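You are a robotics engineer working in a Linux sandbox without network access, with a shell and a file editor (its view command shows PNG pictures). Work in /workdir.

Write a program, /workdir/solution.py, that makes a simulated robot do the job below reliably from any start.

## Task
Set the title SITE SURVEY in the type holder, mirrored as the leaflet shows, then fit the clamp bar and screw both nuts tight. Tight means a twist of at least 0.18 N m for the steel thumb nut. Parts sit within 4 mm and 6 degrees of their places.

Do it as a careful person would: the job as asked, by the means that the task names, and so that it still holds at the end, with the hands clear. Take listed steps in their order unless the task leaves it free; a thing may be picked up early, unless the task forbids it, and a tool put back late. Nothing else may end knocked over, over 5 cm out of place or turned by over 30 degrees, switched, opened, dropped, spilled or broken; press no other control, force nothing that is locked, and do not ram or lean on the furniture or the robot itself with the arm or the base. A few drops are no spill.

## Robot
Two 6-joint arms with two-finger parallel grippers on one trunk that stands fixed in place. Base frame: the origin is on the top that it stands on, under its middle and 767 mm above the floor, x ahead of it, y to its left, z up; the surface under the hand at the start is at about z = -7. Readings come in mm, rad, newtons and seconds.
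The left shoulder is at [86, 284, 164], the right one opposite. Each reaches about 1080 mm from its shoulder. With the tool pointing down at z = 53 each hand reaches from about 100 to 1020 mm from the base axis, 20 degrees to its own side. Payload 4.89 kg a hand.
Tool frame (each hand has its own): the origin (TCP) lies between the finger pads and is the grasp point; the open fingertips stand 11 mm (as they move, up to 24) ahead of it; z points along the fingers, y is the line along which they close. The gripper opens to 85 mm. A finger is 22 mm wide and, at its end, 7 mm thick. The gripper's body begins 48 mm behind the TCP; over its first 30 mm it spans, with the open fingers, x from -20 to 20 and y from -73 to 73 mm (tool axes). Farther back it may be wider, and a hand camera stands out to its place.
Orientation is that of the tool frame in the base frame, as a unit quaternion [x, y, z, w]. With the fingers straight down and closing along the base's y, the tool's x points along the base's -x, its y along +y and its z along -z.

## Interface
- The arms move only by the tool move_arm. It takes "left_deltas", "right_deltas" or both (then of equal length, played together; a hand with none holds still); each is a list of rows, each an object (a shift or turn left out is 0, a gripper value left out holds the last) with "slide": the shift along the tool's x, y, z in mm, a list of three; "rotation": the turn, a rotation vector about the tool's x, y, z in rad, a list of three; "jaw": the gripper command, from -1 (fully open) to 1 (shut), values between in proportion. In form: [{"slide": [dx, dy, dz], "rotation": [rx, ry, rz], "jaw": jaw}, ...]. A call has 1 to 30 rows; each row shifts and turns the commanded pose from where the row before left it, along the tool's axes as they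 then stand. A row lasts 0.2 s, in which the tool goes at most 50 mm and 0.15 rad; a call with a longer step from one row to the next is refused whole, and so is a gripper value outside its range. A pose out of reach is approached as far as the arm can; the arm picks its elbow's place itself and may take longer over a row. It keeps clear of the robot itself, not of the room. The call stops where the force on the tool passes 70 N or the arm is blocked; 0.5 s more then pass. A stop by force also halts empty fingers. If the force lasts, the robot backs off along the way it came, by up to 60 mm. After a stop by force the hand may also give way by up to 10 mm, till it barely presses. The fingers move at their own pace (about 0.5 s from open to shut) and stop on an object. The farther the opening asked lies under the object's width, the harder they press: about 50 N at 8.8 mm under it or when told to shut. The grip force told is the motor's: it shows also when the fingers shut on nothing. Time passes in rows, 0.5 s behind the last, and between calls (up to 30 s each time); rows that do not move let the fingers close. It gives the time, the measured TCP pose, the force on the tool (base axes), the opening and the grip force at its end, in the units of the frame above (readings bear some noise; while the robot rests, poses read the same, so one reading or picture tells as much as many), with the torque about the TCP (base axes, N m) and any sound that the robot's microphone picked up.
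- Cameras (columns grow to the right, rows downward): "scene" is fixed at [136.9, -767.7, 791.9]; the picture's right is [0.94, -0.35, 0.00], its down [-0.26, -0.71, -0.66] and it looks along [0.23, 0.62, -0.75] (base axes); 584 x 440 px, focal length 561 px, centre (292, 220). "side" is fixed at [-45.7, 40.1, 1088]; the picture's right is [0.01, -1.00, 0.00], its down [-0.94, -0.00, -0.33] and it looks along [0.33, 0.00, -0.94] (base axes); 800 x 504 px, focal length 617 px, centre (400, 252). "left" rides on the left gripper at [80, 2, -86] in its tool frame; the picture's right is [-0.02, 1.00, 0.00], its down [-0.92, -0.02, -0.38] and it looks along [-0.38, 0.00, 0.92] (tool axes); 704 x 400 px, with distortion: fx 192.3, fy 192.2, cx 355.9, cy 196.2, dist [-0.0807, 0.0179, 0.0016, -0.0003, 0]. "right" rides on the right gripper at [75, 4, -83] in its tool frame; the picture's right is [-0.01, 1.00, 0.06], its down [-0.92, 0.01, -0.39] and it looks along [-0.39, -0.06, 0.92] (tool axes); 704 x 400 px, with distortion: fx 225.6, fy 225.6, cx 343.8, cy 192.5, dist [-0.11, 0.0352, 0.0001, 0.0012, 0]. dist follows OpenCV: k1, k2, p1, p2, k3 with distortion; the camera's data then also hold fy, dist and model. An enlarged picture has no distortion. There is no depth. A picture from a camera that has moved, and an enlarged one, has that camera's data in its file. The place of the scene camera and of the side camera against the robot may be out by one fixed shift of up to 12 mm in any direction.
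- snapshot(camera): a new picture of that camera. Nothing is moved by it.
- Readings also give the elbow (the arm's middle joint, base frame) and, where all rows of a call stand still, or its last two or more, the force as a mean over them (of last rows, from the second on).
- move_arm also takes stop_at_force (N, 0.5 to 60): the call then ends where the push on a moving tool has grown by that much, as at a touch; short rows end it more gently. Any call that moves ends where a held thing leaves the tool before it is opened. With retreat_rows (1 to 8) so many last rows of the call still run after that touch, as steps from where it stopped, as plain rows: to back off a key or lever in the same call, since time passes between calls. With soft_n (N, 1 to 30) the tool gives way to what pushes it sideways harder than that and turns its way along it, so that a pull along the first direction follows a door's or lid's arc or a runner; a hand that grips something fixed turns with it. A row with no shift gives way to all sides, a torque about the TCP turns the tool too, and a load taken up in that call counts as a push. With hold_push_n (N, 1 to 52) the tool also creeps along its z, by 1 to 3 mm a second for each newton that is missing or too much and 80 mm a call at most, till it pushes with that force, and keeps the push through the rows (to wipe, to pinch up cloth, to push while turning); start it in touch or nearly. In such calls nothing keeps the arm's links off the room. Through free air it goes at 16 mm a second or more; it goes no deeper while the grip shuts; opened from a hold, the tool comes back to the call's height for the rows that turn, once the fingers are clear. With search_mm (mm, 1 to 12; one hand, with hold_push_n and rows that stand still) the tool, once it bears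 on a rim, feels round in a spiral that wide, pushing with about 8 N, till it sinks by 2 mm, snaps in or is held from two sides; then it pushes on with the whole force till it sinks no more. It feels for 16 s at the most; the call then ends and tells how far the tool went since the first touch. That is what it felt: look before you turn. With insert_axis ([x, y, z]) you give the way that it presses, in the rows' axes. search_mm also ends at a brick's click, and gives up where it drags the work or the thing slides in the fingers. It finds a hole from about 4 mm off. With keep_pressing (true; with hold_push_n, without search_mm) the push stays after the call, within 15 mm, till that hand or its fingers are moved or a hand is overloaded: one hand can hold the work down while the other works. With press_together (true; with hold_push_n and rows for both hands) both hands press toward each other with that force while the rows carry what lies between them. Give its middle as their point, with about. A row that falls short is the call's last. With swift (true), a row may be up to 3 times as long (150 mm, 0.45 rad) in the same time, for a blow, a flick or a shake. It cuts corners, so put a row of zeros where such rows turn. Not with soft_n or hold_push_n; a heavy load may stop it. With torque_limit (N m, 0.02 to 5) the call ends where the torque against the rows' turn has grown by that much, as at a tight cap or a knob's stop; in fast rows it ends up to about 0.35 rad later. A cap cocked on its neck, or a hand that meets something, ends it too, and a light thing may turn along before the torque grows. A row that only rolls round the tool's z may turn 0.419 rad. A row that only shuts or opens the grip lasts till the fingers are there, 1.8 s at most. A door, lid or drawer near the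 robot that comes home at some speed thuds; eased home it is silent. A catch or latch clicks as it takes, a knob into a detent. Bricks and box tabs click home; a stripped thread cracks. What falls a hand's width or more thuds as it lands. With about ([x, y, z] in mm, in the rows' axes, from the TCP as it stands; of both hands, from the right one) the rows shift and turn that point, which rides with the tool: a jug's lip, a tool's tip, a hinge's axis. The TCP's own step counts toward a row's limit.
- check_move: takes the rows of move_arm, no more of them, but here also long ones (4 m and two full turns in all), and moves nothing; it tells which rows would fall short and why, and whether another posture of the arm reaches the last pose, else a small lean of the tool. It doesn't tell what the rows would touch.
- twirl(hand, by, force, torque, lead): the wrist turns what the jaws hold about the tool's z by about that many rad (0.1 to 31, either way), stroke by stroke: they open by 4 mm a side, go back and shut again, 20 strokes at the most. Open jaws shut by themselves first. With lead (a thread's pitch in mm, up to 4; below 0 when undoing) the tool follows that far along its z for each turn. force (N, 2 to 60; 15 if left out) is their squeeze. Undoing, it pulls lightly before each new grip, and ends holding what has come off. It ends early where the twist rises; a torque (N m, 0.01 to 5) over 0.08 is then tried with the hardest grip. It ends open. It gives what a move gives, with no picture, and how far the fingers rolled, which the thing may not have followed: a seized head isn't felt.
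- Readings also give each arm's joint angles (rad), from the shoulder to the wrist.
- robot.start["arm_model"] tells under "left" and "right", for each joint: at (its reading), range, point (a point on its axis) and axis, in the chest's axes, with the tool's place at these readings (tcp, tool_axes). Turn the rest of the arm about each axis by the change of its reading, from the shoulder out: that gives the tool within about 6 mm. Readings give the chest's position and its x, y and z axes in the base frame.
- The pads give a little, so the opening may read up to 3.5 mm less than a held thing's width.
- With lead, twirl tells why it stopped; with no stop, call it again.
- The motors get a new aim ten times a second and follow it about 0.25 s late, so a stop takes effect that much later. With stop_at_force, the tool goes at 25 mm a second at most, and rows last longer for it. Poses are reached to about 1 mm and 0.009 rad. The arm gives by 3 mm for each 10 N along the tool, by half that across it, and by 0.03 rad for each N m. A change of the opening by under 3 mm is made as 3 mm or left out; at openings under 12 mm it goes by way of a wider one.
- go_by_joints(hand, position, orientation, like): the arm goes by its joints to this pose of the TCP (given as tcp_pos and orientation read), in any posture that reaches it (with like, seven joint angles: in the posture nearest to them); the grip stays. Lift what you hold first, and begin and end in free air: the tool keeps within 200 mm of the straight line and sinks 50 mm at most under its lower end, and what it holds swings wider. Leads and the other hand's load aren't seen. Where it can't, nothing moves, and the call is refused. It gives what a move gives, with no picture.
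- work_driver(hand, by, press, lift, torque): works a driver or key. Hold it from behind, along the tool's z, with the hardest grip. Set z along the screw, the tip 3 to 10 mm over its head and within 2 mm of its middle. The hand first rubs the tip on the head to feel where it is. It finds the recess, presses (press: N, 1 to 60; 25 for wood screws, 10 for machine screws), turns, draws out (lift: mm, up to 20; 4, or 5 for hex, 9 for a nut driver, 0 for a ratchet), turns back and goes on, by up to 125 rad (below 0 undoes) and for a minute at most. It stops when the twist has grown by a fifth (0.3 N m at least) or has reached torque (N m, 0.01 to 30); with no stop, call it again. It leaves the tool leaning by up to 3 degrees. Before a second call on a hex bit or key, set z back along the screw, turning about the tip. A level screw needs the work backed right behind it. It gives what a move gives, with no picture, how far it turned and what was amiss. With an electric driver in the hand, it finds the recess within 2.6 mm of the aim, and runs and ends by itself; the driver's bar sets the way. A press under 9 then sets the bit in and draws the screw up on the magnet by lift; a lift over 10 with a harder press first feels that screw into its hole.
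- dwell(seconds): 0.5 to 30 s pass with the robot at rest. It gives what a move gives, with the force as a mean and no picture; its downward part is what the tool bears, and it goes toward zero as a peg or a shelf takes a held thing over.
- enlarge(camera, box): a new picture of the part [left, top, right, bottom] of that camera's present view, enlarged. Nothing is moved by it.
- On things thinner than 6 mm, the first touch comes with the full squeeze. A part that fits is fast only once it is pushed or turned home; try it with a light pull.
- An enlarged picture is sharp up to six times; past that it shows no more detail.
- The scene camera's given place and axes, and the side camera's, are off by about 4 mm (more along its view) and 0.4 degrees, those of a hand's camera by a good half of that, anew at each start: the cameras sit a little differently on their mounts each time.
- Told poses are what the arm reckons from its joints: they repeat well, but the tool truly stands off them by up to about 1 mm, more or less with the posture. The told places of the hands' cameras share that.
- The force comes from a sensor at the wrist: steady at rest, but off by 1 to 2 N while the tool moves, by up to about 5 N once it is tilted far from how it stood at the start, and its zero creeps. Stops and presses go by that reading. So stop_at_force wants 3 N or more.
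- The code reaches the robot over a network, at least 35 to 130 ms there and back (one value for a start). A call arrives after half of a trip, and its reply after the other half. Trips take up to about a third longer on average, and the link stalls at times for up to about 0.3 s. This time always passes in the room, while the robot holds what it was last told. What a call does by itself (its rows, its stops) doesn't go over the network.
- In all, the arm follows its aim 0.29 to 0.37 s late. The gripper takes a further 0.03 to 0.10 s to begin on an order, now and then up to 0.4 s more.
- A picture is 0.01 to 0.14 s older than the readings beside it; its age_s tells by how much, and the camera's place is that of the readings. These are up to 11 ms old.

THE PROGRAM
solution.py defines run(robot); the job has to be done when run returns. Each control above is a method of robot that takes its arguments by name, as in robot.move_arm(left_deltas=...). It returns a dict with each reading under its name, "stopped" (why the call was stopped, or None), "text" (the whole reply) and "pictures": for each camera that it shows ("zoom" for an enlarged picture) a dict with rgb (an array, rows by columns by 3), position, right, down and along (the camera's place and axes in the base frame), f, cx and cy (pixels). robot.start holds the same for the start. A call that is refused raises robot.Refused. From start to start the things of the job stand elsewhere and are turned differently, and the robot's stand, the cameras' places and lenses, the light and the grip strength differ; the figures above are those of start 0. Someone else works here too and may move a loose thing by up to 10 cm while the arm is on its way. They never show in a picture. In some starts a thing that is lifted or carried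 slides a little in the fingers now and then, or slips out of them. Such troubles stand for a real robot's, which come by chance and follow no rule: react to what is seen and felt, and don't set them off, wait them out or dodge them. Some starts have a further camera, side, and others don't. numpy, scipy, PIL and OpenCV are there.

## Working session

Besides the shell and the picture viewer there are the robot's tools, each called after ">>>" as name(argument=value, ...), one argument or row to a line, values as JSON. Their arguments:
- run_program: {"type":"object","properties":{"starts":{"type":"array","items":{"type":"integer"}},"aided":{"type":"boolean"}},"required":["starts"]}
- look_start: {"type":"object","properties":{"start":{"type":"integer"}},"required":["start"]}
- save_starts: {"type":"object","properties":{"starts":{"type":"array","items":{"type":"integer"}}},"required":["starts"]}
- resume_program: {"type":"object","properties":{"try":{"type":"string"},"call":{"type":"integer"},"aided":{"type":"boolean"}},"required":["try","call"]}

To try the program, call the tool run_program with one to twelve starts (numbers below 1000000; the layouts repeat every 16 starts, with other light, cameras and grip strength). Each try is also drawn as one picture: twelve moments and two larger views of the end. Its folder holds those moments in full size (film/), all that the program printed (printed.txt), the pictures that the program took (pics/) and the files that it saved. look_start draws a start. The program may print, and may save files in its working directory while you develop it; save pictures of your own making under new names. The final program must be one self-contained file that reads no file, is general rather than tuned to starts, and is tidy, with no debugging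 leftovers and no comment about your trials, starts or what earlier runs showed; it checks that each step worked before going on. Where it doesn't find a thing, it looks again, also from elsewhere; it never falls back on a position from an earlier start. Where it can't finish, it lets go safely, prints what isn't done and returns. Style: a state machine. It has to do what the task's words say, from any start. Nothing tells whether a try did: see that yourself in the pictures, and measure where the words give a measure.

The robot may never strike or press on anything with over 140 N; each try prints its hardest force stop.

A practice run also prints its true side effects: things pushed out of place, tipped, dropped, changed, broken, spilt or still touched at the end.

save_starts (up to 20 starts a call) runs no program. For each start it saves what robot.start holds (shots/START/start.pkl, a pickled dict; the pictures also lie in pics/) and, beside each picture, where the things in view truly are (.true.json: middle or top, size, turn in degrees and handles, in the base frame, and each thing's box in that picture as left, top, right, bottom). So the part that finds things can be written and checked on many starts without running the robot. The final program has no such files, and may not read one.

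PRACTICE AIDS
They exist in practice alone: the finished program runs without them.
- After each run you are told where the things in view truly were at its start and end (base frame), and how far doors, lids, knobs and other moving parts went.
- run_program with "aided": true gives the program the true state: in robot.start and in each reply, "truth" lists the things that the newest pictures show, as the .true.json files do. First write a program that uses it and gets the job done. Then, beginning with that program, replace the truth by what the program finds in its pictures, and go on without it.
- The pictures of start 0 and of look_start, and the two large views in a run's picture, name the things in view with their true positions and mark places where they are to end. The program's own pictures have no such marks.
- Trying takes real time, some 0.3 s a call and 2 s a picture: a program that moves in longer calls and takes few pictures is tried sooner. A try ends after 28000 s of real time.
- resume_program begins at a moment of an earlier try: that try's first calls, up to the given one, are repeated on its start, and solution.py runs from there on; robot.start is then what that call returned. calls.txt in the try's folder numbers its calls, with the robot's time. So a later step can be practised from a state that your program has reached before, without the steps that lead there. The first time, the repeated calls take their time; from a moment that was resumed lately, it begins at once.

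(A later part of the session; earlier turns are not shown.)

```bash
cd /workdir; ls runs/034_start1054; tail -45 runs/034_start1054/trace.txt | cut -c1-260
```

```text
calls.txt
film
film.png
pics
printed.txt
solution.py
trace.txt
v
 850.6     grip 29.79 29.20
 854.4     mv r 16 [277.9  83.7  41.2] err [ 0.11  0.22  0.03 -0.21  0.14 -0.16] F [0.3 0.4 1. ]
 862.2   call 631 twirl fingers rolled: 2.269 | strokes: 2
 863.3     grip 29.79 29.20
 867.2     mv r 16 [278.   83.   40.9] err [ 0.66 -0.22 -0.03  0.14  0.21 -0.1 ] F [0.  0.6 0.5]
 875.0   call 634 twirl fingers rolled: 2.269 | strokes: 2
 876.0     grip 29.79 29.20
 879.9     mv r 16 [277.7  83.6  40.2] err [ 0.29  0.34  0.31  0.1   0.06 -0.  ] F [-0.2  0.3  1.6]
 888.0   call 637 twirl fingers rolled: 2.269 | strokes: 2
 889.1     grip 29.79 29.20
 892.9     mv r 16 [277.9  83.1  40.6] err [ 0.63 -0.08 -0.45  0.31 -0.08  0.25] F [-0.2  0.   0.9]
 900.9   call 640 twirl fingers rolled: 2.269 | strokes: 2
 901.9     grip 29.79 29.20
 905.8     mv r 16 [277.3  83.4  40. ] err [ 0.67  0.58 -0.21 -0.34 -0.33 -0.16] F [-0.1  0.7  0.7]
 913.6   call 643 twirl fingers rolled: 2.269 | strokes: 2
 914.6     grip 29.79 29.20
 918.5     mv r 16 [278.8  84.5  39.7] err [-1.04 -0.16 -0.27 -0.02  0.26 -0.  ] F [0.3 0.4 0.9]
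 926.3   call 646 twirl fingers rolled: 2.269 | strokes: 2
 927.4     grip 29.79 29.20
 931.2     mv r 16 [278.2  83.6  39.6] err [ 0.04 -0.09 -0.53 -0.1  -0.06 -0.41] F [0.1 0.2 1. ]
 939.4   call 649 twirl fingers rolled: 2.269 | strokes: 2
 940.4     grip 29.79 29.20
 944.3     mv r 16 [278.5  84.2  39.2] err [-0.63 -0.05 -0.48 -0.35 -0.07 -0.26] F [-0.2 -0.1  1.2]
 959.2   call 652 twirl fingers rolled: 1.431 | strokes: 3 | stopped: the twist at the wrist rose to the torque asked for
 960.3     grip 29.79 29.20
 964.3     mv r 16 [277.9  83.5  38.7] err [ 0.28  0.12  0.02  0.    0.   -0.26] F [ 1.3 -0.3  0.9]
 964.3 TIGHTEN 12 call 654 cpu 118
 965.7     grip 0.00 21.60
 967.4     tq 0.12 [-7.7 -2.6 19.6]
 968.2     tq 0.02 [-5.5 -4.1 20.5]
 969.1     tq -0.03 [-3.3 -4.8 21.1]
 969.9     tq 0.08 [-4.6 -5.4 20.7]
 970.8     tq 0.18 [-4.4 -3.8 19.8]
 971.6     tq 0.04 [-2.4 -2.9 18.6]
 972.5     tq 0.30 [-5.1 -1.9 17.7]
 973.3     tq 0.07 [-1.8 -4.5 16.6]
 974.2     tq 0.09 [-1.7 -5.5 16.5]
 975.0     tq 0.00 [-2.9 -4.3 17.1]
 975.9     tq 0.03 [-2.2 -6.1 18. ]
 976.8     tq 0.18 [-2.7 -5.1 16.6]
 977.7     tq 0.44 [-5.2 -3.1 15.4]
 978.7     tq 0.19 [-2.  -3.1 16.7]
 979.5     tq 0.20 [-2.4 -3.9 16.7]
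 980.4     tq 0.48 [-3.4 -0.2 13.2]
 982.0     tq 0.27 [-0.4  3.7  1.1]
```

```bash
cd /workdir; for r in runs/034*; do echo -n "$r: "; grep "track #.*'holder'" $r/trace.txt | sed "s/.*'holder' \([0-9.]*\).*/\1/" | tr '\n' ' '; echo; done; cat dev/t46.py
```

```text
runs/034_start1042: 0.59 0.84 0.85 0.78 0.77 0.77 0.86 0.72 0.82 0.71 0.76 0.77 0.78 0.76 0.73 0.76 0.67 0.72 0.77 0.79 0.72 0.72 0.64 0.77 0.75 0.81 0.81 0.76 
runs/034_start1044: 0.45 0.43 0.35 0.79 0.79 0.76 0.80 0.71 0.82 0.75 0.80 0.74 0.83 0.78 0.85 0.74 0.84 0.79 0.83 0.75 0.81 
runs/034_start1045: 0.40 0.47 0.80 0.80 0.78 0.80 0.79 0.82 0.72 0.71 0.81 0.74 0.80 0.74 0.81 0.73 0.84 0.81 0.84 0.72 0.83 0.77 0.78 0.78 0.75 0.81 0.76 0.76 0.76 
runs/034_start1046: 0.34 0.48 0.80 0.80 0.82 0.82 0.80 0.83 0.76 0.77 0.78 0.73 0.80 0.75 0.77 0.76 0.76 0.80 0.76 0.76 0.79 0.81 0.79 0.79 0.77 0.75 0.77 0.77 
runs/034_start1047: 0.59 0.81 0.83 0.79 0.85 0.76 0.84 0.67 0.63 0.65 0.79 0.84 0.77 0.81 0.79 0.84 0.83 0.85 0.68 0.68 0.70 0.64 0.66 0.57 0.82 0.80 0.78 0.74 0.66 
runs/034_start1048: 0.39 0.39 0.37 0.78 0.85 0.76 0.73 0.81 0.72 0.73 0.64 0.70 0.65 0.78 0.67 0.73 0.63 0.69 0.67 0.79 0.65 0.74 0.72 0.74 0.68 0.75 0.70 0.78 0.80 
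runs/034_start1052: 0.46 0.78 0.76 0.80 0.74 0.81 0.77 0.73 0.74 0.68 0.67 0.70 0.66 0.71 0.67 0.71 0.72 0.66 0.71 0.69 0.70 0.69 0.64 0.67 0.74 0.75 
runs/034_start1054: 0.54 0.67 0.70 0.61 0.69 0.78 0.75 0.74 0.79 0.68 0.73 0.77 0.76 0.77 0.83 0.82 0.82 0.78 0.77 0.77 0.72 0.80 0.77 0.87 0.91 0.82 
runs/034_start1055: 0.51 0.91 0.92 0.80 0.81 0.75 0.79 0.82 0.88 0.74 0.78 0.80 0.75 0.78 0.74 0.80 0.83 0.81 0.80 0.83 0.75 0.76 0.77 0.83 0.79 0.82 0.83 
runs/034_start1070: 0.34 0.44 0.38 0.69 0.69 0.72 0.83 0.68 0.67 0.64 0.65 0.68 0.74 0.64 0.65 0.67 0.69 0.75 0.81 0.56 0.68 0.68 0.74 0.76 0.74 0.79 0.82 0.80 
import glob,re,numpy as np
for f in sorted(glob.glob('/workdir/runs/026_*/trace.txt')+glob.glob('/workdir/runs/030_*/trace.txt')):
    L=[l for l in open(f) if not l.rstrip().endswith('70 N')];st=None;out=[];desk=[];seq=None
    for l in L:
        m=re.match(r'\s*[\d.]+ ([A-Z_]+) (\d+) call',l)
        if m:
            if seq and len(seq)>1: out.append('%.1f>%.1f'%(seq[1],seq[-1]) if seq[1]>2 else None);zs.append(seq[-1])
            st=m.group(1);seq=None
            if st=='PREPARE': zs=[]
        if st=='SET_PIECE':
            if 'load firm True' in l: seq=[]
            m=re.search(r' mv .* off \[(.*)\]',l)
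            if m and seq is not None: seq.append(float(m.group(1).split()[2]))
        m=re.search(r'touch True \[(.*?)\]',l)
        if m and st=='PUT_DOWN': desk.append(round(float(m.group(1).split()[2])-10,1))
    print(f.split('/')[3][4:],'z %.1f'%np.median(zs),'desk',desk[:5],[o for o in out if o][:8])
```

```bash
cd /workdir; grep -E 'SURVEY|leads|identify|!!' runs/034_start1044/trace.txt | cut -c1-210 | head -70
```

```text
   5.6 SURVEY 0 call 2 cpu 1
  35.8   leads holder [(314, 28, 6, 1.03, 0.7), (302, 40, 7, 1.06, 0.6)]
  73.7   leads bar [(308, -339, 19, 1.02, 0.75), (332, -337, 19, 1.02, 0.54)]
 116.2   leads nut [(302, -382, 1, 1.02, 0.6), (266, -192, 8, 1.02, 0.59), (428, 228, -8, 1.02, 0.46), (440, 164, -5, 1.02, 0.41)]
 171.9   identify #14 [46, 47] 'N' at [323.1 388.5  11. ] yaw -74.8 up [-0.  0.  1.] sc 1.027 score 0.86 0.36
 176.9   identify #15 [48, 49] 'V' at [289.9 335.   10.8] yaw 25.9 up [-0. -0.  1.] sc 1.025 score 0.98 0.47
 182.2   identify #16 [50, 51] 'S' at [238.6 322.7  10.9] yaw 5.5 up [ 0. -0.  1.] sc 1.025 score 0.98 0.47
 188.6   identify #17 [52, 53] 'E' at [281.  279.4  11. ] yaw 28.2 up [-0. -0.  1.] sc 1.025 score 0.99 0.36
 200.4   identify #18 [54, 55] 'U' at [142.3 277.1   5.3] yaw 2.1 up [-0.  0.  1.] sc 1.025 score 0.96 0.35
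 211.1   identify #19 [56, 57] 'O' at [354.7 262.4  12. ] yaw 104.1 up [-0.  0.  1.] sc 0.984 score 0.90 0.42
 222.2   identify #20 [58, 59] 'Y' at [234.7 251.6  10.8] yaw -142.8 up [-0. -0.  1.] sc 1.025 score 0.96 0.51
 232.7   identify #21 [60, 61] 'Y' at [234.7 251.7  10.4] yaw -143.0 up [0. 0. 1.] sc 1.025 score 0.99 0.53
 238.7   identify #22 [62, 63] 'T' at [441.6 164.6   5.3] yaw -39.4 up [-0. -0.  1.] sc 1.025 score 0.96 0.37
 248.5   identify #23 [64, 65] 'L' at [ 422.4 -164.8   11.6] yaw -92.9 up [0. 0. 1.] sc 1.017 score 0.81 0.40
 254.0   identify #24 [66, 67] ' ' at [ 451.8 -269.9   10.5] yaw 121.4 up [-0.  0.  1.] sc 1.025 score 0.91 0.00
 263.1   identify #25 [66, 67, 68] ' ' at [ 451.8 -269.9   10.5] yaw 121.3 up [0. 0. 1.] sc 1.025 score 0.91 0.00
 269.2   identify #26 [69, 70] 'S' at [ 265.2 -286.    11.5] yaw 161.9 up [-0.  0.  1.] sc 1.025 score 0.98 0.44
 277.1   identify #27 [71, 72] 'R' at [ 167.3 -293.8    5.6] yaw -82.3 up [ 0. -0.  1.] sc 1.025 score 0.90 0.44
 297.4   identify #28 [73, 74] 'I' at [ 360.6 -379.8    5.2] yaw 36.4 up [-0. -0.  1.] sc 1.025 score 0.96 0.42
 297.4   leads unknown [(258, -316, 8, 1.0, 0.22), (160, 280, 8, 1.0, 0.19), (274, -182, 8, 1.0, 0.18)]
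 308.6   identify #29 [75, 76] 'I' at [ 252.6 -312.5   -3.9] yaw 0.4 up [-0.  0.  1.] sc 1.025 score 0.50 0.07
 314.8   identify #30 [75, 76, 77] ' ' at [ 248.8 -314.   -10.6] yaw 179.7 up [-0.06 -0.02  1.  ] sc 1.025 score 0.46 0.00
 327.7   identify #31 [78, 79] 'U' at [141.6 277.1   5.2] yaw 2.1 up [-0.  0.  1.] sc 1.025 score 1.00 0.25
 340.9   identify #32 [80, 81] ' ' at [ 291.7 -187.2   26.3] yaw 90.4 up [0.08 0.01 1.  ] sc 1.025 score 0.12 0.00
 343.5 !! FEEL: the holder is not where it was.
 356.8 !! FEEL: the holder is not where it was.
 375.4 !! FEEL: the holder is not where it was.
 423.5   identify #47 [99, 100] 'S' at [420.3 380.    4.7] yaw -0.0 up [-0. -0.  1.] sc 1.025 score 0.97 0.42
 457.8   identify #50 [103, 104] 'S' at [221.2 -79.3   5.6] yaw -179.8 up [-0.  0.  1.] sc 1.025 score 0.95 0.42
 650.0   identify #96 [137, 138] 'U' at [440.6 378.2   4.9] yaw 0.6 up [-0.  0.  1.] sc 1.025 score 0.96 0.40
 700.9   identify #106 [146, 147] 'R' at [220.2 -79.    5. ] yaw -90.2 up [0. 0. 1.] sc 1.025 score 0.95 0.39
 757.4   identify #116 [155, 156] 'V' at [440.5 380.2   5.2] yaw 30.1 up [0. 0. 1.] sc 1.025 score 0.98 0.40
 780.0 SURVEY 9 call 581 cpu 121
 808.3   leads unknown [(270, 92, 9, 1.0, 0.2), (216, 244, 9, 1.0, 0.21), (258, -318, 9, 1.0, 0.13)]
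 816.1   identify #124 [190, 191] ' ' at [271.6  81.6  14.6] yaw -77.9 up [ 0.9   0.36 -0.25] sc 1.025 score 0.66 0.00
 833.8   identify #125 [192, 193] 'Y' at [234.5 250.9  11.6] yaw -143.0 up [-0.  0.  1.] sc 1.025 score 0.77 0.38
 853.7   identify #126 [194, 195] ' ' at [ 248.3 -314.4    5.4] yaw 0.4 up [0. 1. 0.] sc 1.025 score 0.46 0.00
 853.7 SURVEY 9 call 663 cpu 129
 889.9   leads unknown [(478, -522, 9, 1.0, 0.22), (216, 244, 9, 1.0, 0.22), (512, -516, 9, 1.0, 0.15), (270, 92, 9, 1.0, 0.14)]
 909.1   identify #127 [224, 225] 'L' at [ 497.  -527.3    7.5] yaw -177.1 up [ 0.96 -0.01 -0.3 ] sc 0.989 score 0.75 0.03
 927.2   identify #128 [226, 227] 'Y' at [234.7 251.3  10.9] yaw -142.8 up [ 0. -0.  1.] sc 1.025 score 0.99 0.39
 946.4   identify #129 [228, 229] 'I' at [ 533.  -515.1   -7.4] yaw 94.0 up [ 0.01  0.22 -0.98] sc 1.025 score 0.78 -0.04
 967.2   identify #130 [230, 231] ' ' at [283.7 105.3  20.2] yaw 42.7 up [-0.19  0.97 -0.14] sc 1.025 score 0.47 0.00
 967.2 SURVEY 9 call 757 cpu 138
1000.2   leads unknown [(630, 578, 9, 1.0, 0.34), (278, -256, 9, 1.0, 0.13), (502, -520, 9, 1.0, 0.2), (480, -522, 9, 1.0, 0.19)]
1000.2 !! A place could not be inspected: the left arm has no clear way.
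1014.0   identify #131 [260, 261] 'O' at [ 278.1 -256.     2.6] yaw -30.6 up [-0.73 -0.13 -0.67] sc 1.013 score 0.44 0.00
1036.2   identify #132 [262, 263] ' ' at [ 492.6 -527.8   -5. ] yaw -1.6 up [0.91 0.05 0.42] sc 1.025 score 0.76 0.00
1048.8   identify #133 [264, 265] ' ' at [ 493.  -529.7   -4.7] yaw 8.8 up [0.84 0.53 0.09] sc 1.025 score 0.71 0.00
1063.6   identify #134 [266, 267] 'V' at [278.2  76.6  19. ] yaw -136.9 up [-0.21  0.01 -0.98] sc 1.025 score 0.45 -0.09
1075.3   identify #135 [268, 269] ' ' at [ 484.6 -554.1   13.6] yaw -173.0 up [ 0.27 -0.11  0.96] sc 1.025 score 0.54 0.00
1087.3   identify #136 [270, 271] ' ' at [ 252.7 -322.2    9.4] yaw 179.6 up [ 0.48  0.88 -0.06] sc 1.025 score 0.50 0.00
1093.2   identify #137 [270, 271, 272] ' ' at [ 248.2 -314.2    4.8] yaw 0.5 up [0. 1. 0.] sc 1.025 score 0.51 0.00
1107.5   identify #138 [273, 274] ' ' at [ 531.5 -525.7    2.2] yaw 93.8 up [-0.05 -0.69  0.73] sc 1.025 score 0.65 0.00
1107.5 SURVEY 9 call 868 cpu 153
1145.0   leads unknown [(630, 582, 9, 1.0, 0.38), (216, 244, 9, 1.0, 0.21), (478, -526, 9, 1.0, 0.21), (530, -516, 9, 1.0, 0.14)]
1160.6   identify #139 [303, 304] 'L' at [649.9 590.4   2.8] yaw 149.7 up [ 0.1   0.01 -0.99] sc 0.973 score 0.53 -0.04
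1164.1   identify #140 [303, 304, 305] ' ' at [653.7 600.7  -0.2] yaw -31.2 up [-0.12  0.99 -0.03] sc 1.025 score 0.41 0.00
1179.3   identify #141 [306, 307] 'Y' at [235.  251.6  12.2] yaw -142.2 up [0.01 0.09 1.  ] sc 1.025 score 0.79 0.30
1196.4   identify #142 [308, 309] ' ' at [ 492.6 -528.5   -2.4] yaw -176.6 up [-0.94  0.35  0.01] sc 1.025 score 0.73 0.00
1196.4 !! A place could not be inspected: no hand gets to look there.
1211.2   identify #143 [310, 311] ' ' at [276.5  87.  -16.8] yaw 45.0 up [0.92 0.38 0.01] sc 1.025 score 0.00 0.00
1231.6   identify #144 [312, 313] ' ' at [ 525.4 -516.6   10.4] yaw 93.8 up [0. 0. 1.] sc 1.025 score 0.75 0.00
1244.6   identify #145 [314, 315] ' ' at [ 252.6 -323.7   10. ] yaw 0.7 up [-0.48  0.88  0.  ] sc 1.025 score 0.49 0.00
1250.6   identify #146 [314, 315, 316] ' ' at [ 248.  -315.     5.3] yaw 1.6 up [-0. -1. -0.] sc 1.025 score 0.48 0.00
1250.6 SURVEY 9 call 977 cpu 169
1281.1   leads unknown [(630, 576, 9, 1.0, 0.12), (478, -522, 9, 1.0, 0.22), (216, 244, 9, 1.0, 0.22), (270, 94, 9, 1.0, 0.15)]
1281.1 !! A place could not be inspected: the left arm has no clear way.
1301.3   identify #147 [345, 346] 'L' at [ 497.3 -527.4    6.9] yaw -177.3 up [ 0.95 -0.01 -0.31] sc 0.993 score 0.71 0.03
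1319.4   identify #148 [347, 348] 'Y' at [234.7 251.4  10.9] yaw -142.9 up [ 0. -0.  1.] sc 1.025 score 0.98 0.39
```

```bash
cd /workdir; cat dev/s2c_survey.py dev/s2b_pieces.py
```

```text
# ---------------------------------------------------------------- the survey from above

SHEET_WIDTH = 400
CELL = 2.0
CELLS = np.dstack(np.meshgrid(np.arange(0, 800, CELL), np.arange(-720, 720, CELL), indexing="ij"))


def cell_of(points):
    """The column and row of the maps at which the points lie."""
    return ((points[..., :2] - CELLS[0, 0]) / CELL)[..., ::-1]


def off_middle(point):
    """How far the point lies outside the middle of the desk, where the work is laid out."""
    return max(0.0, point[0] - 575, abs(point[1]) - 495)


def blur(image, mm):
    return cv2.GaussianBlur(image, (0, 0), mm / CELL)


def small_blobs(image):
    """By how much each pixel stands out in a patch that is short in every direction."""
    ground = np.full_like(image, -np.inf)
    for end in np.round(circle(0, 0, 17, 16)[:8]).astype(int):
        line = cv2.line(np.zeros((35, 35), np.uint8), (17 - end).tolist(), (17 + end).tolist(), 1)
        ground = np.maximum(ground, cv2.morphologyEx(image, cv2.MORPH_OPEN, line | line[::-1, ::-1]))
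    return image - ground


def peaks(image, count, apart):
    """The cells with the highest values, so many mm apart."""
    image, found = image.copy(), []
    for _ in range(count):
        found.append(np.unravel_index(image.argmax(), image.shape))
        cv2.circle(image, [int(i) for i in found[-1][::-1]], int(apart / CELL), -1e9, -1)
    return found


class Survey:
    """Maps of the desk, made from views from high above it.

    brass tells where a small thing is yellower and darker than its surroundings; edges holds
    their strength and twice their heading as a complex number.
    """

    def __init__(self, views, level):
        self.views, self.level = views, level
        self.weight, self.brass, self.clutter = np.zeros((3, *CELLS.shape[:2]))
        self.edges = np.zeros(CELLS.shape[:2], complex)
        self.open = np.uint8((CELLS[..., 0] < 660) & (np.abs(CELLS[..., 1]) < 600))
        for view in views:
            self.add(view)
        for layer in (self.brass, self.clutter, self.edges):
            layer /= self.weight + 0.05

    def add(self, view):
        rows, columns = view.rgb.shape[:2]
        corners = view.on_level([(0, 0), (columns, 0), (0, rows), (columns, rows)], self.level)
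        corners = np.maximum((corners[:, :2] - CELLS[0, 0]) / CELL, 0).astype(int)
        window = tuple(map(slice, corners.min(0), corners.max(0)))
        shape = CELLS[window].shape[:2]
        points = at_height(CELLS[window].reshape(-1, 2), self.level)
        shown = view.shows(points).reshape(shape)
        points = points.reshape(*shape, 3)
        view = view.reduced(points.mean((0, 1)), 1.5 / CELL)
        colour = np.log(sample(view.rgb, view.project(points)).astype(np.float32) + 12)
        inside = cv2.distanceTransform(np.pad(shown, 1).astype(np.uint8), cv2.DIST_L2, 3)[1:-1, 1:-1]
        weight = np.clip((inside - 2) / 8, 0, 1) * np.exp(-((points[..., 1] - view.eye[1]) / 110) ** 2)

        yellow = small_blobs(colour[..., :2].mean(2) - colour[..., 2])
        dark = small_blobs(-colour[..., 2])
        slope = cv2.Sobel(colour, -1, 0, 1, scale=0.25) + 1j * cv2.Sobel(colour, -1, 1, 0, scale=0.25)
        energy = (np.abs(slope) ** 2).sum(2)
        self.weight[window] += weight
        self.brass[window] += weight * np.clip(1.5 * (yellow + dark) - 0.5, 0, 1)
        self.clutter[window] += weight * energy / (energy + 0.1)
        self.edges[window] -= weight * (slope ** 2).sum(2) / (energy + 0.03)

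    def rule_out(self, points, radius):
        """Takes the desk within the radius of the points out of all further searches."""
        for cell in np.unique(np.round(cell_of(points)).astype(int), axis=0):
            cv2.circle(self.open, cell.tolist(), int(radius / CELL), 0, -1)

    def views_of(self, points):
        """The views that look down on the points most steeply."""
        views = [view for view in self.views if view.shows(points).mean() > 0.25]
        return sorted(views, key=lambda view: abs(view.eye[1] - points[:, 1].mean()))[:4]

    def brass_spots(self, least):
        """Stand-ins for type pieces at their likely places, the likeliest first."""
        strength, shape = blur(self.brass * self.open, 6), piece_shape(" ")
        return [Body("unknown", shape, Pose(pos=np.r_[CELLS[cell], self.level] - shape.middle), score=strength[cell])
                for cell in peaks(strength, 24, 22) if strength[cell] > least]

    def has_brass(self, spot):
        """Whether the spot is still worth a look."""
        return sample(blur(self.brass * self.open, 6), cell_of(spot[None, None]))[0, 0] > 0.11

    def matches(self, body, yaws, count):
        """The body at the level poses where its outline from above matches the edges best."""
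        shape, seen = body.shape, body.shape.seen_from(np.array([1.0, 1.0, 1e4]))
        spectrum = np.fft.fft2(blur(self.edges.real, 1.5) + 1j * blur(self.edges.imag, 1.5))
        best, best_yaw = np.zeros((2, *spectrum.shape))
        for yaw in yaws:
            points, tangents = (v[seen] @ turn(Z, yaw).T[:, :2] for v in (shape.points, shape.tangents))
            pattern = np.zeros_like(spectrum)
            pattern[tuple(np.round(points * body.scale / CELL).astype(int).T)] = (tangents @ (1, 1j)) ** 2
            score = np.fft.ifft2(spectrum * np.fft.fft2(pattern).conj()).real / np.abs(pattern).sum()
            best_yaw[score > best], best = yaw, np.maximum(best, score)
        return [body.at(Pose(turn(Z, best_yaw[cell]), np.r_[CELLS[cell], body.pose.pos[2]]))
                for cell in peaks(best * self.open, count, 18)]

    def standing_behind(self):
        """Spots on the things whose picture stretches to the back of the desk, as that of a tall thing does."""
        labels = cv2.connectedComponents(np.uint8(blur(self.clutter, 16) > 0.25))[1][::6, ::6]
        spots = CELLS[::6, ::6]
        stretched = (labels > 0) & np.isin(labels, labels[spots[..., 0] > 700])
        return spots[stretched & (np.abs(spots[..., 0] - 635) < 85)]

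    @cached_property
    def clutter_near(self):
        unseen = np.float32(self.weight < 0.2)
        return cv2.dilate(blur(np.float32(self.clutter), 3) + unseen, np.ones((21, 21)))

    def untidiness(self, points):
        """From 0 to 1, how much there is on the desk around each of a two-dimensional array of points."""
        return sample(self.clutter_near, cell_of(points))


def stereo_points(first, second, level):
    """The corners in the first view, placed in space by finding them again in the second."""
    grey, other = (view.smooth.sum(2) for view in (first, second))
    corners = cv2.goodFeaturesToTrack(grey, 400, 0.003, 5)
    if corners is None:
        return np.zeros((0, 3))
    depths = (first.eye[2] - level + 25) / np.linspace(1, 2.4, 220)
    rays = first.rays(corners[:, 0])
    points = first.eye - (rays / rays[:, 2:])[:, None] * depths[:, None]
    pixels = second.project(points).astype(np.float32)
    patches = [np.array([sample(image, at + offset) for offset in np.float32(grid(1.5, 4.5, 4.5))])
               for image, at in ((grey, corners), (other, pixels))]
    a, b = (patch - patch.mean(0) for patch in patches)
    likeness = (a * b).mean(0) / np.sqrt((a.var(0) + 0.1) * (b.var(0) + 0.1))
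    best = likeness.argmax(1)
    rival = np.where(np.abs(np.arange(len(depths)) - best[:, None]) > 6, likeness, 0).max(1)
    lowest_shown = second.shows(points[:, 0])
    sure = lowest_shown & (likeness.max(1) > np.maximum(0.8, rival + 0.08))
    return points[sure, best[sure]]


def dense(points, radius, count):
    """The points that have so many others near them."""
    return points[cKDTree(points).query_ball_point(points, radius, return_length=True) > count]


def upright_sheet(points, level):
    """A grid of points over a standing sheet, if many of the points lie on one."""
    best = np.zeros(len(points), bool)
    for a, b, c in np.random.default_rng(0).choice(points, (300, 3)) if len(points) else ():
        normal = unit(np.cross(b - a, c - a))
        on_it = np.abs((points - a) @ normal) < 4
        if 0.1 < abs(normal[2]) < 0.75 and on_it.sum() > best.sum():
            best = on_it
    if best.sum() < 30:
        return points[:0]
    middle = points[best].mean(0)
    normal = np.linalg.svd(points[best] - middle, full_matrices=False)[2][2]
    along = unit(np.cross(normal, Z))
    along *= np.sign(along[0])
    up = np.cross(along, normal)
    spread = (points[best] - middle) @ along
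    far_end = max(spread.max(), spread.min() + SHEET_WIDTH)
    return np.array([middle + along * a + up * (z - middle[2]) / up[2]
                     for a in np.arange(spread.min() - 18, far_end + 24, 12)
                     for z in np.arange(level - 15, level + 300, 12)])


def tall_things(survey):
    """Points on whatever stands higher than the parts, or may do so, and under them down to the desk."""
    views, level = survey.views, survey.level
    points = np.vstack([stereo_points(a, b, level) for a, b in zip(views, views[2:])
                        if np.linalg.norm(a.eye - b.eye) < 120])
    points = dense(points[points[:, 2] > level + 38], 30, 5)
    sheet = upright_sheet(points, level)
    points = dense(points[cKDTree(sheet).query(points)[0] > 12], 30, 20)
    tops = np.vstack([points, at_height(survey.standing_behind(), level + 130)])
    columns = [(x, y, z) for x, y, top in tops for z in np.arange(level, top + 30, 12)]
    return np.vstack([sheet, np.unique(np.round(np.reshape(columns, (-1, 3)) / 12), axis=0) * 12])

# ---------------------------------------------------------------- telling the type pieces


@lru_cache(None)
def box_turns():
    """A grid of all the ways that a box can stand, the level ones first."""
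    leans = grid(4.0, 44, 44)
    leans = leans[np.argsort(np.linalg.norm(leans, axis=1))][:400]
    leans = from_rotvec(np.radians(at_height(leans, 0)))
    return (leans[:, None] @ np.array([turn(Z, yaw) for yaw in range(0, 90, 2)])).reshape(-1, 3, 3)


def likely_turns(views, middle, count=4):
    """The sets of box axes that explain most of the straight edges near the middle."""
    turns, detector = box_turns(), cv2.createLineSegmentDetector()
    votes = np.zeros(len(turns))
    for view, channel in itertools.product(views, (0, 2)):
        lines = detector.detect(np.clip(view.smooth[..., channel] * 19 - 55, 0, 255).astype(np.uint8))[0]
        if lines is None:
            continue
        a, b = lines[:, 0, :2], lines[:, 0, 2:]
        lengths = np.linalg.norm(b - a, axis=1) / view.pixels_per_mm(middle)
        away = np.linalg.norm((a + b) / 2 - view.project(middle), axis=1) / view.pixels_per_mm(middle)
        near = (lengths > 4) & (lengths < 30) & (away < 24)
        breadths = np.sqrt(1.001 - (unit(middle - view.eye) @ turns) ** 2)
        axes = np.ascontiguousarray((turns / breadths[:, None]).T)
        for normal, length in zip(unit(np.cross(view.rays(a), view.rays(b)))[near], lengths[near]):
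            votes += length * np.exp(-(np.abs(normal @ axes).min(0) / 0.04) ** 2)
    votes[:45] *= 1.1
    chosen = []
    for _ in range(count):
        chosen.append(box_turns()[votes.argmax()])
        votes[np.abs(chosen[-1].T @ turns).max(2).min(1) > np.cos(np.radians(9))] = -1
    return chosen


def likely_boxes(views, middle, rot, scale, others):
    """For a box with these axes, the best place for each size of piece: (support, size, pose)."""
    half = 27
    side = 2 * half + 1
    frame = Pose(rot, middle)
    voxels = frame(grid(1.0, half, half, half) * scale)
    free = np.ones((side, side, side), np.float32)
    for other, (layer, points) in itertools.product(others, zip(free, np.split(voxels, side))):
        layer.flat[other.distance(points) < 0.5] = 0
    sums, counts = {}, {}
    for view in views:
        pixels, eye = view.project(voxels.reshape(-1, side, 3)), frame.inverse()(view.eye)
        for axis in range(3):
            running = (view.edge_support(pixels, rot[:, axis]).reshape(free.shape) * free).cumsum(axis, np.float32)
            a, b = (axis + 1) % 3, (axis + 2) % 3
            for i, j in itertools.product((0, 1), repeat=2):
                if eye[a] * (2 * i - 1) > 12 or eye[b] * (2 * j - 1) > 12:
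                    sums[axis, i, j] = sums.get((axis, i, j), 0) + running
                    counts[axis, i, j] = counts.get((axis, i, j), 0) + 1
    boxes = []
    for narrow, width in itertools.product(range(3), range(10, 22)):
        size = np.full(3, 21)
        size[narrow] = width
        total, length = 0, 0
        for (axis, i, j), running in sums.items():
            for end, sign in ((0, -1), (1, 1)):
                corner = np.roll([end, i, j], axis) * size
                total = total + sign * running[tuple(slice(c, c + side - s) for c, s in zip(corner, size))]
            length += counts[axis, i, j] * size[axis]
        corner = np.array(np.unravel_index(total.argmax(), total.shape))
        boxes.append((total.max() / length, size, Pose(rot, frame((corner + size / 2 - half) * scale))))
    return boxes


QUARTER_TURNS = Rotation.create_group("O").as_matrix()


@lru_cache(None)
def markings(letter):
    """The bright letter on the face and the small dark ones on two sides.

    Each is given as an image, the points of a somewhat larger patch around it, and its normal.
    """
    if letter == " ":
        return []
    small = glyph(letter, 0.34 * (WIDTHS[letter] - 2.25), 5.3)
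    places = [(face_glyph(letter), 0.3, 1, Pose(pos=FACE * Z))]
    places += [(small, 0.12, -1, Pose(turn(Z, yaw)) @ Pose(turn(X, 90), (0, -DEPTH / 2, 15.6))) for yaw in (0, 180)]
    result = []
    for rings, pitch, sign, pose in places:
        half = ((rings[0].max(0) + 0.9) / pitch).astype(int)
        image = np.zeros(2 * half[::-1] + 1, np.uint8)
        cv2.fillPoly(image, [np.int32((ring / pitch + half) * 16) for ring in rings], 255, cv2.LINE_AA, 4)
        x, y = np.meshgrid(*(np.arange(-n, n + 1) * pitch for n in half + int(1.5 / pitch)))
        patch = pose(np.dstack([x, y, 0 * x]))
        result.append((sign * cv2.GaussianBlur(np.float32(image), (0, 0), 0.8), patch, pose.rot[:, 2]))
    return result


def likeness(piece, views):
    """Above zero where the views show the piece's markings, below zero where they lack them."""
    total = 0.0
    for (image, patch, normal), view in itertools.product(markings(piece.name), views):
        facing = unit(piece.local(view.eye) - patch[0, 0]) @ normal
        if facing > 0.2:
            seen = sample(view.smooth, view.project(piece.world(patch))).sum(2)
            _, match, _, (x, y) = cv2.minMaxLoc(cv2.matchTemplate(seen, image, cv2.TM_CCOEFF_NORMED))
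            contrast = seen[y:y + image.shape[0], x:x + image.shape[1]].std()
            total += facing * (match * min(1.0, contrast) - 0.5)
    return total / len(views)


def yellowness(piece):
    """How strongly the piece shows the colour of brass in its views; grey is zero."""
    points = piece.world(piece.shape.middle + grid(2, 4, 6, 6))
    colours = np.log(np.vstack([sample(view.rgb, view.project(points[None]))[0] for view in piece.views]) + 12.0)
    return np.median(colours @ (0.5, 0.5, -1))


def identify(views, middle, scale, others):
    """The type piece that best explains the views of this place, the others aside."""
    coarse = [view.reduced(middle, 3.5) for view in views]
    turns = likely_turns([view.reduced(middle, 6) for view in views], middle)
    _, size, box = max((found for rot in turns for found in likely_boxes(coarse, middle, rot, scale, others)),
                       key=lambda found: found[0])
    guesses = [Body(letter, piece_shape(letter), box @ Pose(rot, -scale * rot @ piece_shape(letter).middle), scale)
               for letter, rot in itertools.product(WIDTHS, QUARTER_TURNS)
               if np.abs(np.abs(rot) @ piece_size(letter) - size).max() < 2.5]
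    letters = sorted((piece for piece in guesses if piece.name != " "), key=lambda piece: -likeness(piece, views))
    spaces = [piece for piece in guesses if piece.name == " " and piece.up[2] > -0.3]
    pieces = [fit(seek([piece], views, 0.6, (1.3, 1.3, 1.9), others), views, (1.0, 0.7, 0.5, 0.4),
                  (3, 3, 3, 4, 4, 4, 0 if piece.name in TITLE else 0.1), others) for piece in letters[:4] + spaces]
    return rated(levelled(max(pieces, key=lambda piece: piece.score + 2 * likeness(piece, views))), views, others)
```

```bash
cd /workdir/dev; cat t28.py; grep -n -B3 -A3 'locate' ../runs/034_start1044/trace.txt | grep -E 'locate|leads' | head -14 | cut -c1-200
```

```text
from t22 import *
def surveys(run):
    import glob
    n=len([f for f in glob.glob(f'runs/{run}/v/*.pkl') if 'fit' not in f]);out=[];cur=[]
    for i in range(n):
        l=pickle.load(open(f'runs/{run}/v/{i}.pkl','rb'))
        if l['tool'][1][2]>190:
            v=view(run,i)
            if v.eye[2]>320 and abs(v.rays([np.array(v.rgb.shape[1::-1])/2])[0]@v.tool.rot[:,0])<0.3: cur.append(v)
        elif cur: out.append(cur);cur=[]
    return [o for o in out if len(o)>20]
def mosaic(V,level=0):
    img=np.zeros((*CELLS.shape[:2],3));W=np.zeros(CELLS.shape[:2])
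    P=at_height(CELLS.reshape(-1,2),level)
    for v in V:
        sh=v.shows(P).reshape(W.shape);w=sh*np.exp(-((CELLS[...,1]-v.eye[1])/60)**2)
        c=sample(v.rgb,v.project(P.reshape(*W.shape,3)));m=w>W;img[m]=c[m];W[m]=w[m]
    return img.astype(np.uint8).copy()
if __name__=='__main__':
  ims=[]
  for run in sys.argv[1:]:
    V=surveys(run)[0];img=mosaic(V);P=tall_things(Survey(V,8));print(len(P))
    for p in P[P[:,2]>40]: cv2.circle(img,np.round(cell_of(p)).astype(int).tolist(),1,(255,0,0),-1)
    img=img[::-1,::-1].copy();cv2.putText(img,run,(5,390),0,.5,(0,0,255));ims.append(img)
  rows=[np.hstack(ims[i:i+2]) for i in range(0,len(ims),2)]
  cv2.imwrite('pics/a.png',np.vstack(rows)[...,::-1])
27:  73.7    locate #1 [32, 33, 34, 35] 'holder' at [315.   27.3   8.4] yaw -46.2 up [ 0. -0.  1.] sc 1.024 score 0.78 [ 1.17  0.19  0.81 -0.   -0.   -0.31]
28:  73.7    locate #2 [32, 33, 34, 35] 'holder' at [314.9  27.4   8.4] yaw -46.1 up [ 0. -0.  1.] sc 1.025 score 0.79 [ 1.05  0.16  0.77 -0.   -0.   -0.29]
29:  73.7    locate #3 [32, 33, 34, 35] 'holder' at [313.5  28.5   8.2] yaw -46.0 up [-0. -0.  1.] sc 1.040 score 0.63 [-2.69 -0.04  0.38 -0.    0.   -0.15]
30:  73.7    locate #4 [32, 33, 34, 35] 'holder' at [313.3  29.1   8.9] yaw -46.1 up [0. 0. 1.] sc 1.004 score 0.68 [ 0.75  0.24 -0.4   0.   -0.   -0.24]
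31:  73.7    locate #5 [32, 33, 34, 35] 'holder' at [317.   26.1   6.7] yaw -46.2 up [-0. -0.  1.] sc 1.046 score 0.64 [-0.52  0.77  0.79 -0.    0.   -0.36]
32:  73.7    locate #6 [32, 33, 34, 35] 'holder' at [317.7  24.8   6.7] yaw -46.0 up [-0.  0.  1.] sc 1.064 score 0.49 [ 4.91  0.34  0.57  0.    0.   -0.12]
33-  73.7   leads bar [(308, -339, 19, 1.02, 0.75), (332, -337, 19, 1.02, 0.54)]
38: 116.2    locate #7 [36, 37, 38, 39] 'bar' at [ 307.3 -339.7   17.2] yaw 8.0 up [-0. -0.  1.] sc 1.025 score 0.94 [-0.78 -0.51 -1.47 -0.2   0.09 -0.04]
39: 116.2    locate #8 [36, 37, 38, 39] 'bar' at [ 307.3 -339.7   17.2] yaw 8.0 up [-0. -0.  1.] sc 1.025 score 0.94 [ 0. -0.  0. -0. -0. -0.]
40- 116.2   leads nut [(302, -382, 1, 1.02, 0.6), (266, -192, 8, 1.02, 0.59), (428, 228, -8, 1.02, 0.46), (440, 164, -5, 1.02, 0.41)]
43: 146.6    locate #9 [40, 41] 'nut' at [ 301.7 -382.7   -0.8] yaw -0.0 up [-0.02 -0.02  1.  ] sc 1.025 score 0.98 [-0.93 -0.78 -1.73 -1.1   1.   -0.01]
46: 151.8    locate #10 [42, 43] 'nut' at [ 273.1 -199.2   14.5] yaw -0.1 up [-0.06 -0.07  1.  ] sc 1.025 score 0.05 [ 7.32 -8.09  6.09 -3.84  3.26  0.02]
47: 151.8    locate #11 [42, 43] 'nut' at [ 275.2 -177.2    8.6] yaw 4.2 up [ 0.21 -0.57  0.79] sc 1.025 score 0.09 [ 10.9   11.05   1.32 -35.33 -13.     0.29]
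51: 160.7    locate #12 [44, 45] 'nut' at [422.6 227.4  -6.5] yaw 0.0 up [-0.01  0.02  1.  ] sc 1.025 score 0.58 [-5.43 -0.47  1.62  1.12  0.6   0.01]
```

```bash
cd /workdir; sed -n 40,60p runs/034_start1044/trace.txt | cut -c1-200; python3 dev/t28.py 034_start1044 034_start1044; cp pics/a.png pics/b.png; cd dev; python3 fv.py 034_start1044 10 12 13
```

```text
 116.2   leads nut [(302, -382, 1, 1.02, 0.6), (266, -192, 8, 1.02, 0.59), (428, 228, -8, 1.02, 0.46), (440, 164, -5, 1.02, 0.41)]
 138.3     mv r 3 [ 302.3 -381.6   66.5] err [ 0.28 -0.35 -0.59 -0.06  0.1  -0.02] F [0.1 0.2 0. ]
 146.6     mv r 33 [ 302.5 -381.4   66.9] err [-0.49 -0.35 -0.99  0.21  0.15 -0.35] F [0.3 0.1 0. ]
 146.6    locate #9 [40, 41] 'nut' at [ 301.7 -382.7   -0.8] yaw -0.0 up [-0.02 -0.02  1.  ] sc 1.025 score 0.98 [-0.93 -0.78 -1.73 -1.1   1.   -0.01]
 148.6     mv r 5 [ 265.1 -191.8   73.5] err [ 0.13  0.48 -0.09 -0.44  0.16  0.23] F [ 0.5  0.2 -0.2]
 151.8     mv r 11 [ 265.4 -191.9   73.8] err [ 0.24 -0.33 -0.39  0.    0.    0.1 ] F [ 0.2  0.6 -0.3]
 151.8    locate #10 [42, 43] 'nut' at [ 273.1 -199.2   14.5] yaw -0.1 up [-0.06 -0.07  1.  ] sc 1.025 score 0.05 [ 7.32 -8.09  6.09 -3.84  3.26  0.02]
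 151.8    locate #11 [42, 43] 'nut' at [ 275.2 -177.2    8.6] yaw 4.2 up [ 0.21 -0.57  0.79] sc 1.025 score 0.09 [ 10.9   11.05   1.32 -35.33 -13.     0.29]
 155.1     mv r 8 [ 330.8 -449.8  300.7] err [-0.8   0.2  -0.7  -0.11  0.   -0.11] F [-0.1  0.7 -0.7]
 157.5     mv l 8 [426.9 228.4  56.2] err [ 1.15  0.23  0.71 -0.42  0.49  0.17] F [-0.2  0.1  0.3]
 160.7     mv l 11 [428.2 228.   56. ] err [ 0.03  0.2   0.91 -0.01 -0.16 -0.07] F [-0.8 -0.5  0.4]
 160.7    locate #12 [44, 45] 'nut' at [422.6 227.4  -6.5] yaw 0.0 up [-0.01  0.02  1.  ] sc 1.025 score 0.58 [-5.43 -0.47  1.62  1.12  0.6   0.01]
 160.7    locate #13 [44, 45] 'nut' at [424.1 226.8  -9. ] yaw 0.0 up [ 0.   -0.2   0.98] sc 1.025 score 0.55 [ -3.85  -2.31  -0.84 -11.29  -0.16   0.02]
 163.6     mv l 5 [327.7 390.   72. ] err [-0.03 -0.3   1.   -0.19 -0.48  0.14] F [-0.2 -0.5  0.4]
 171.9     mv l 33 [327.9 390.5  71.5] err [-0.16 -0.49  1.5  -0.13 -0.22 -0.2 ] F [-0.3  0.   0. ]
 171.9   identify #14 [46, 47] 'N' at [323.1 388.5  11. ] yaw -74.8 up [-0.  0.  1.] sc 1.027 score 0.86 0.36
 173.8     mv l 2 [293.5 333.9  72.6] err [-0.45  0.25  0.4   0.58  0.03  0.15] F [-0.4 -0.1  0.2]
 176.9     mv l 11 [293.6 333.6  72.4] err [0.5  0.26 0.6  0.   0.   0.25] F [-0.6  0.1  0.2]
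 176.9   identify #15 [48, 49] 'V' at [289.9 335.   10.8] yaw 25.9 up [-0. -0.  1.] sc 1.025 score 0.98 0.47
 179.1     mv l 3 [259.1 312.1  69.8] err [ 0.43  0.55  0.12  0.04 -0.45  0.09] F [0.  0.2 0.6]
 182.2     mv l 11 [259.3 312.2  69.6] err [ 0.31 -0.35  0.27  0.14 -0.21  0.18] F [-0.2  0.9  0.2]Traceback (most recent call last):
  File "/workdir/dev/t28.py", line 22, in <module>
    V=surveys(run)[0];img=mosaic(V);P=tall_things(Survey(V,8));print(len(P))
      ~~~~~~~~~~~~^^^
IndexError: list index out of range
```

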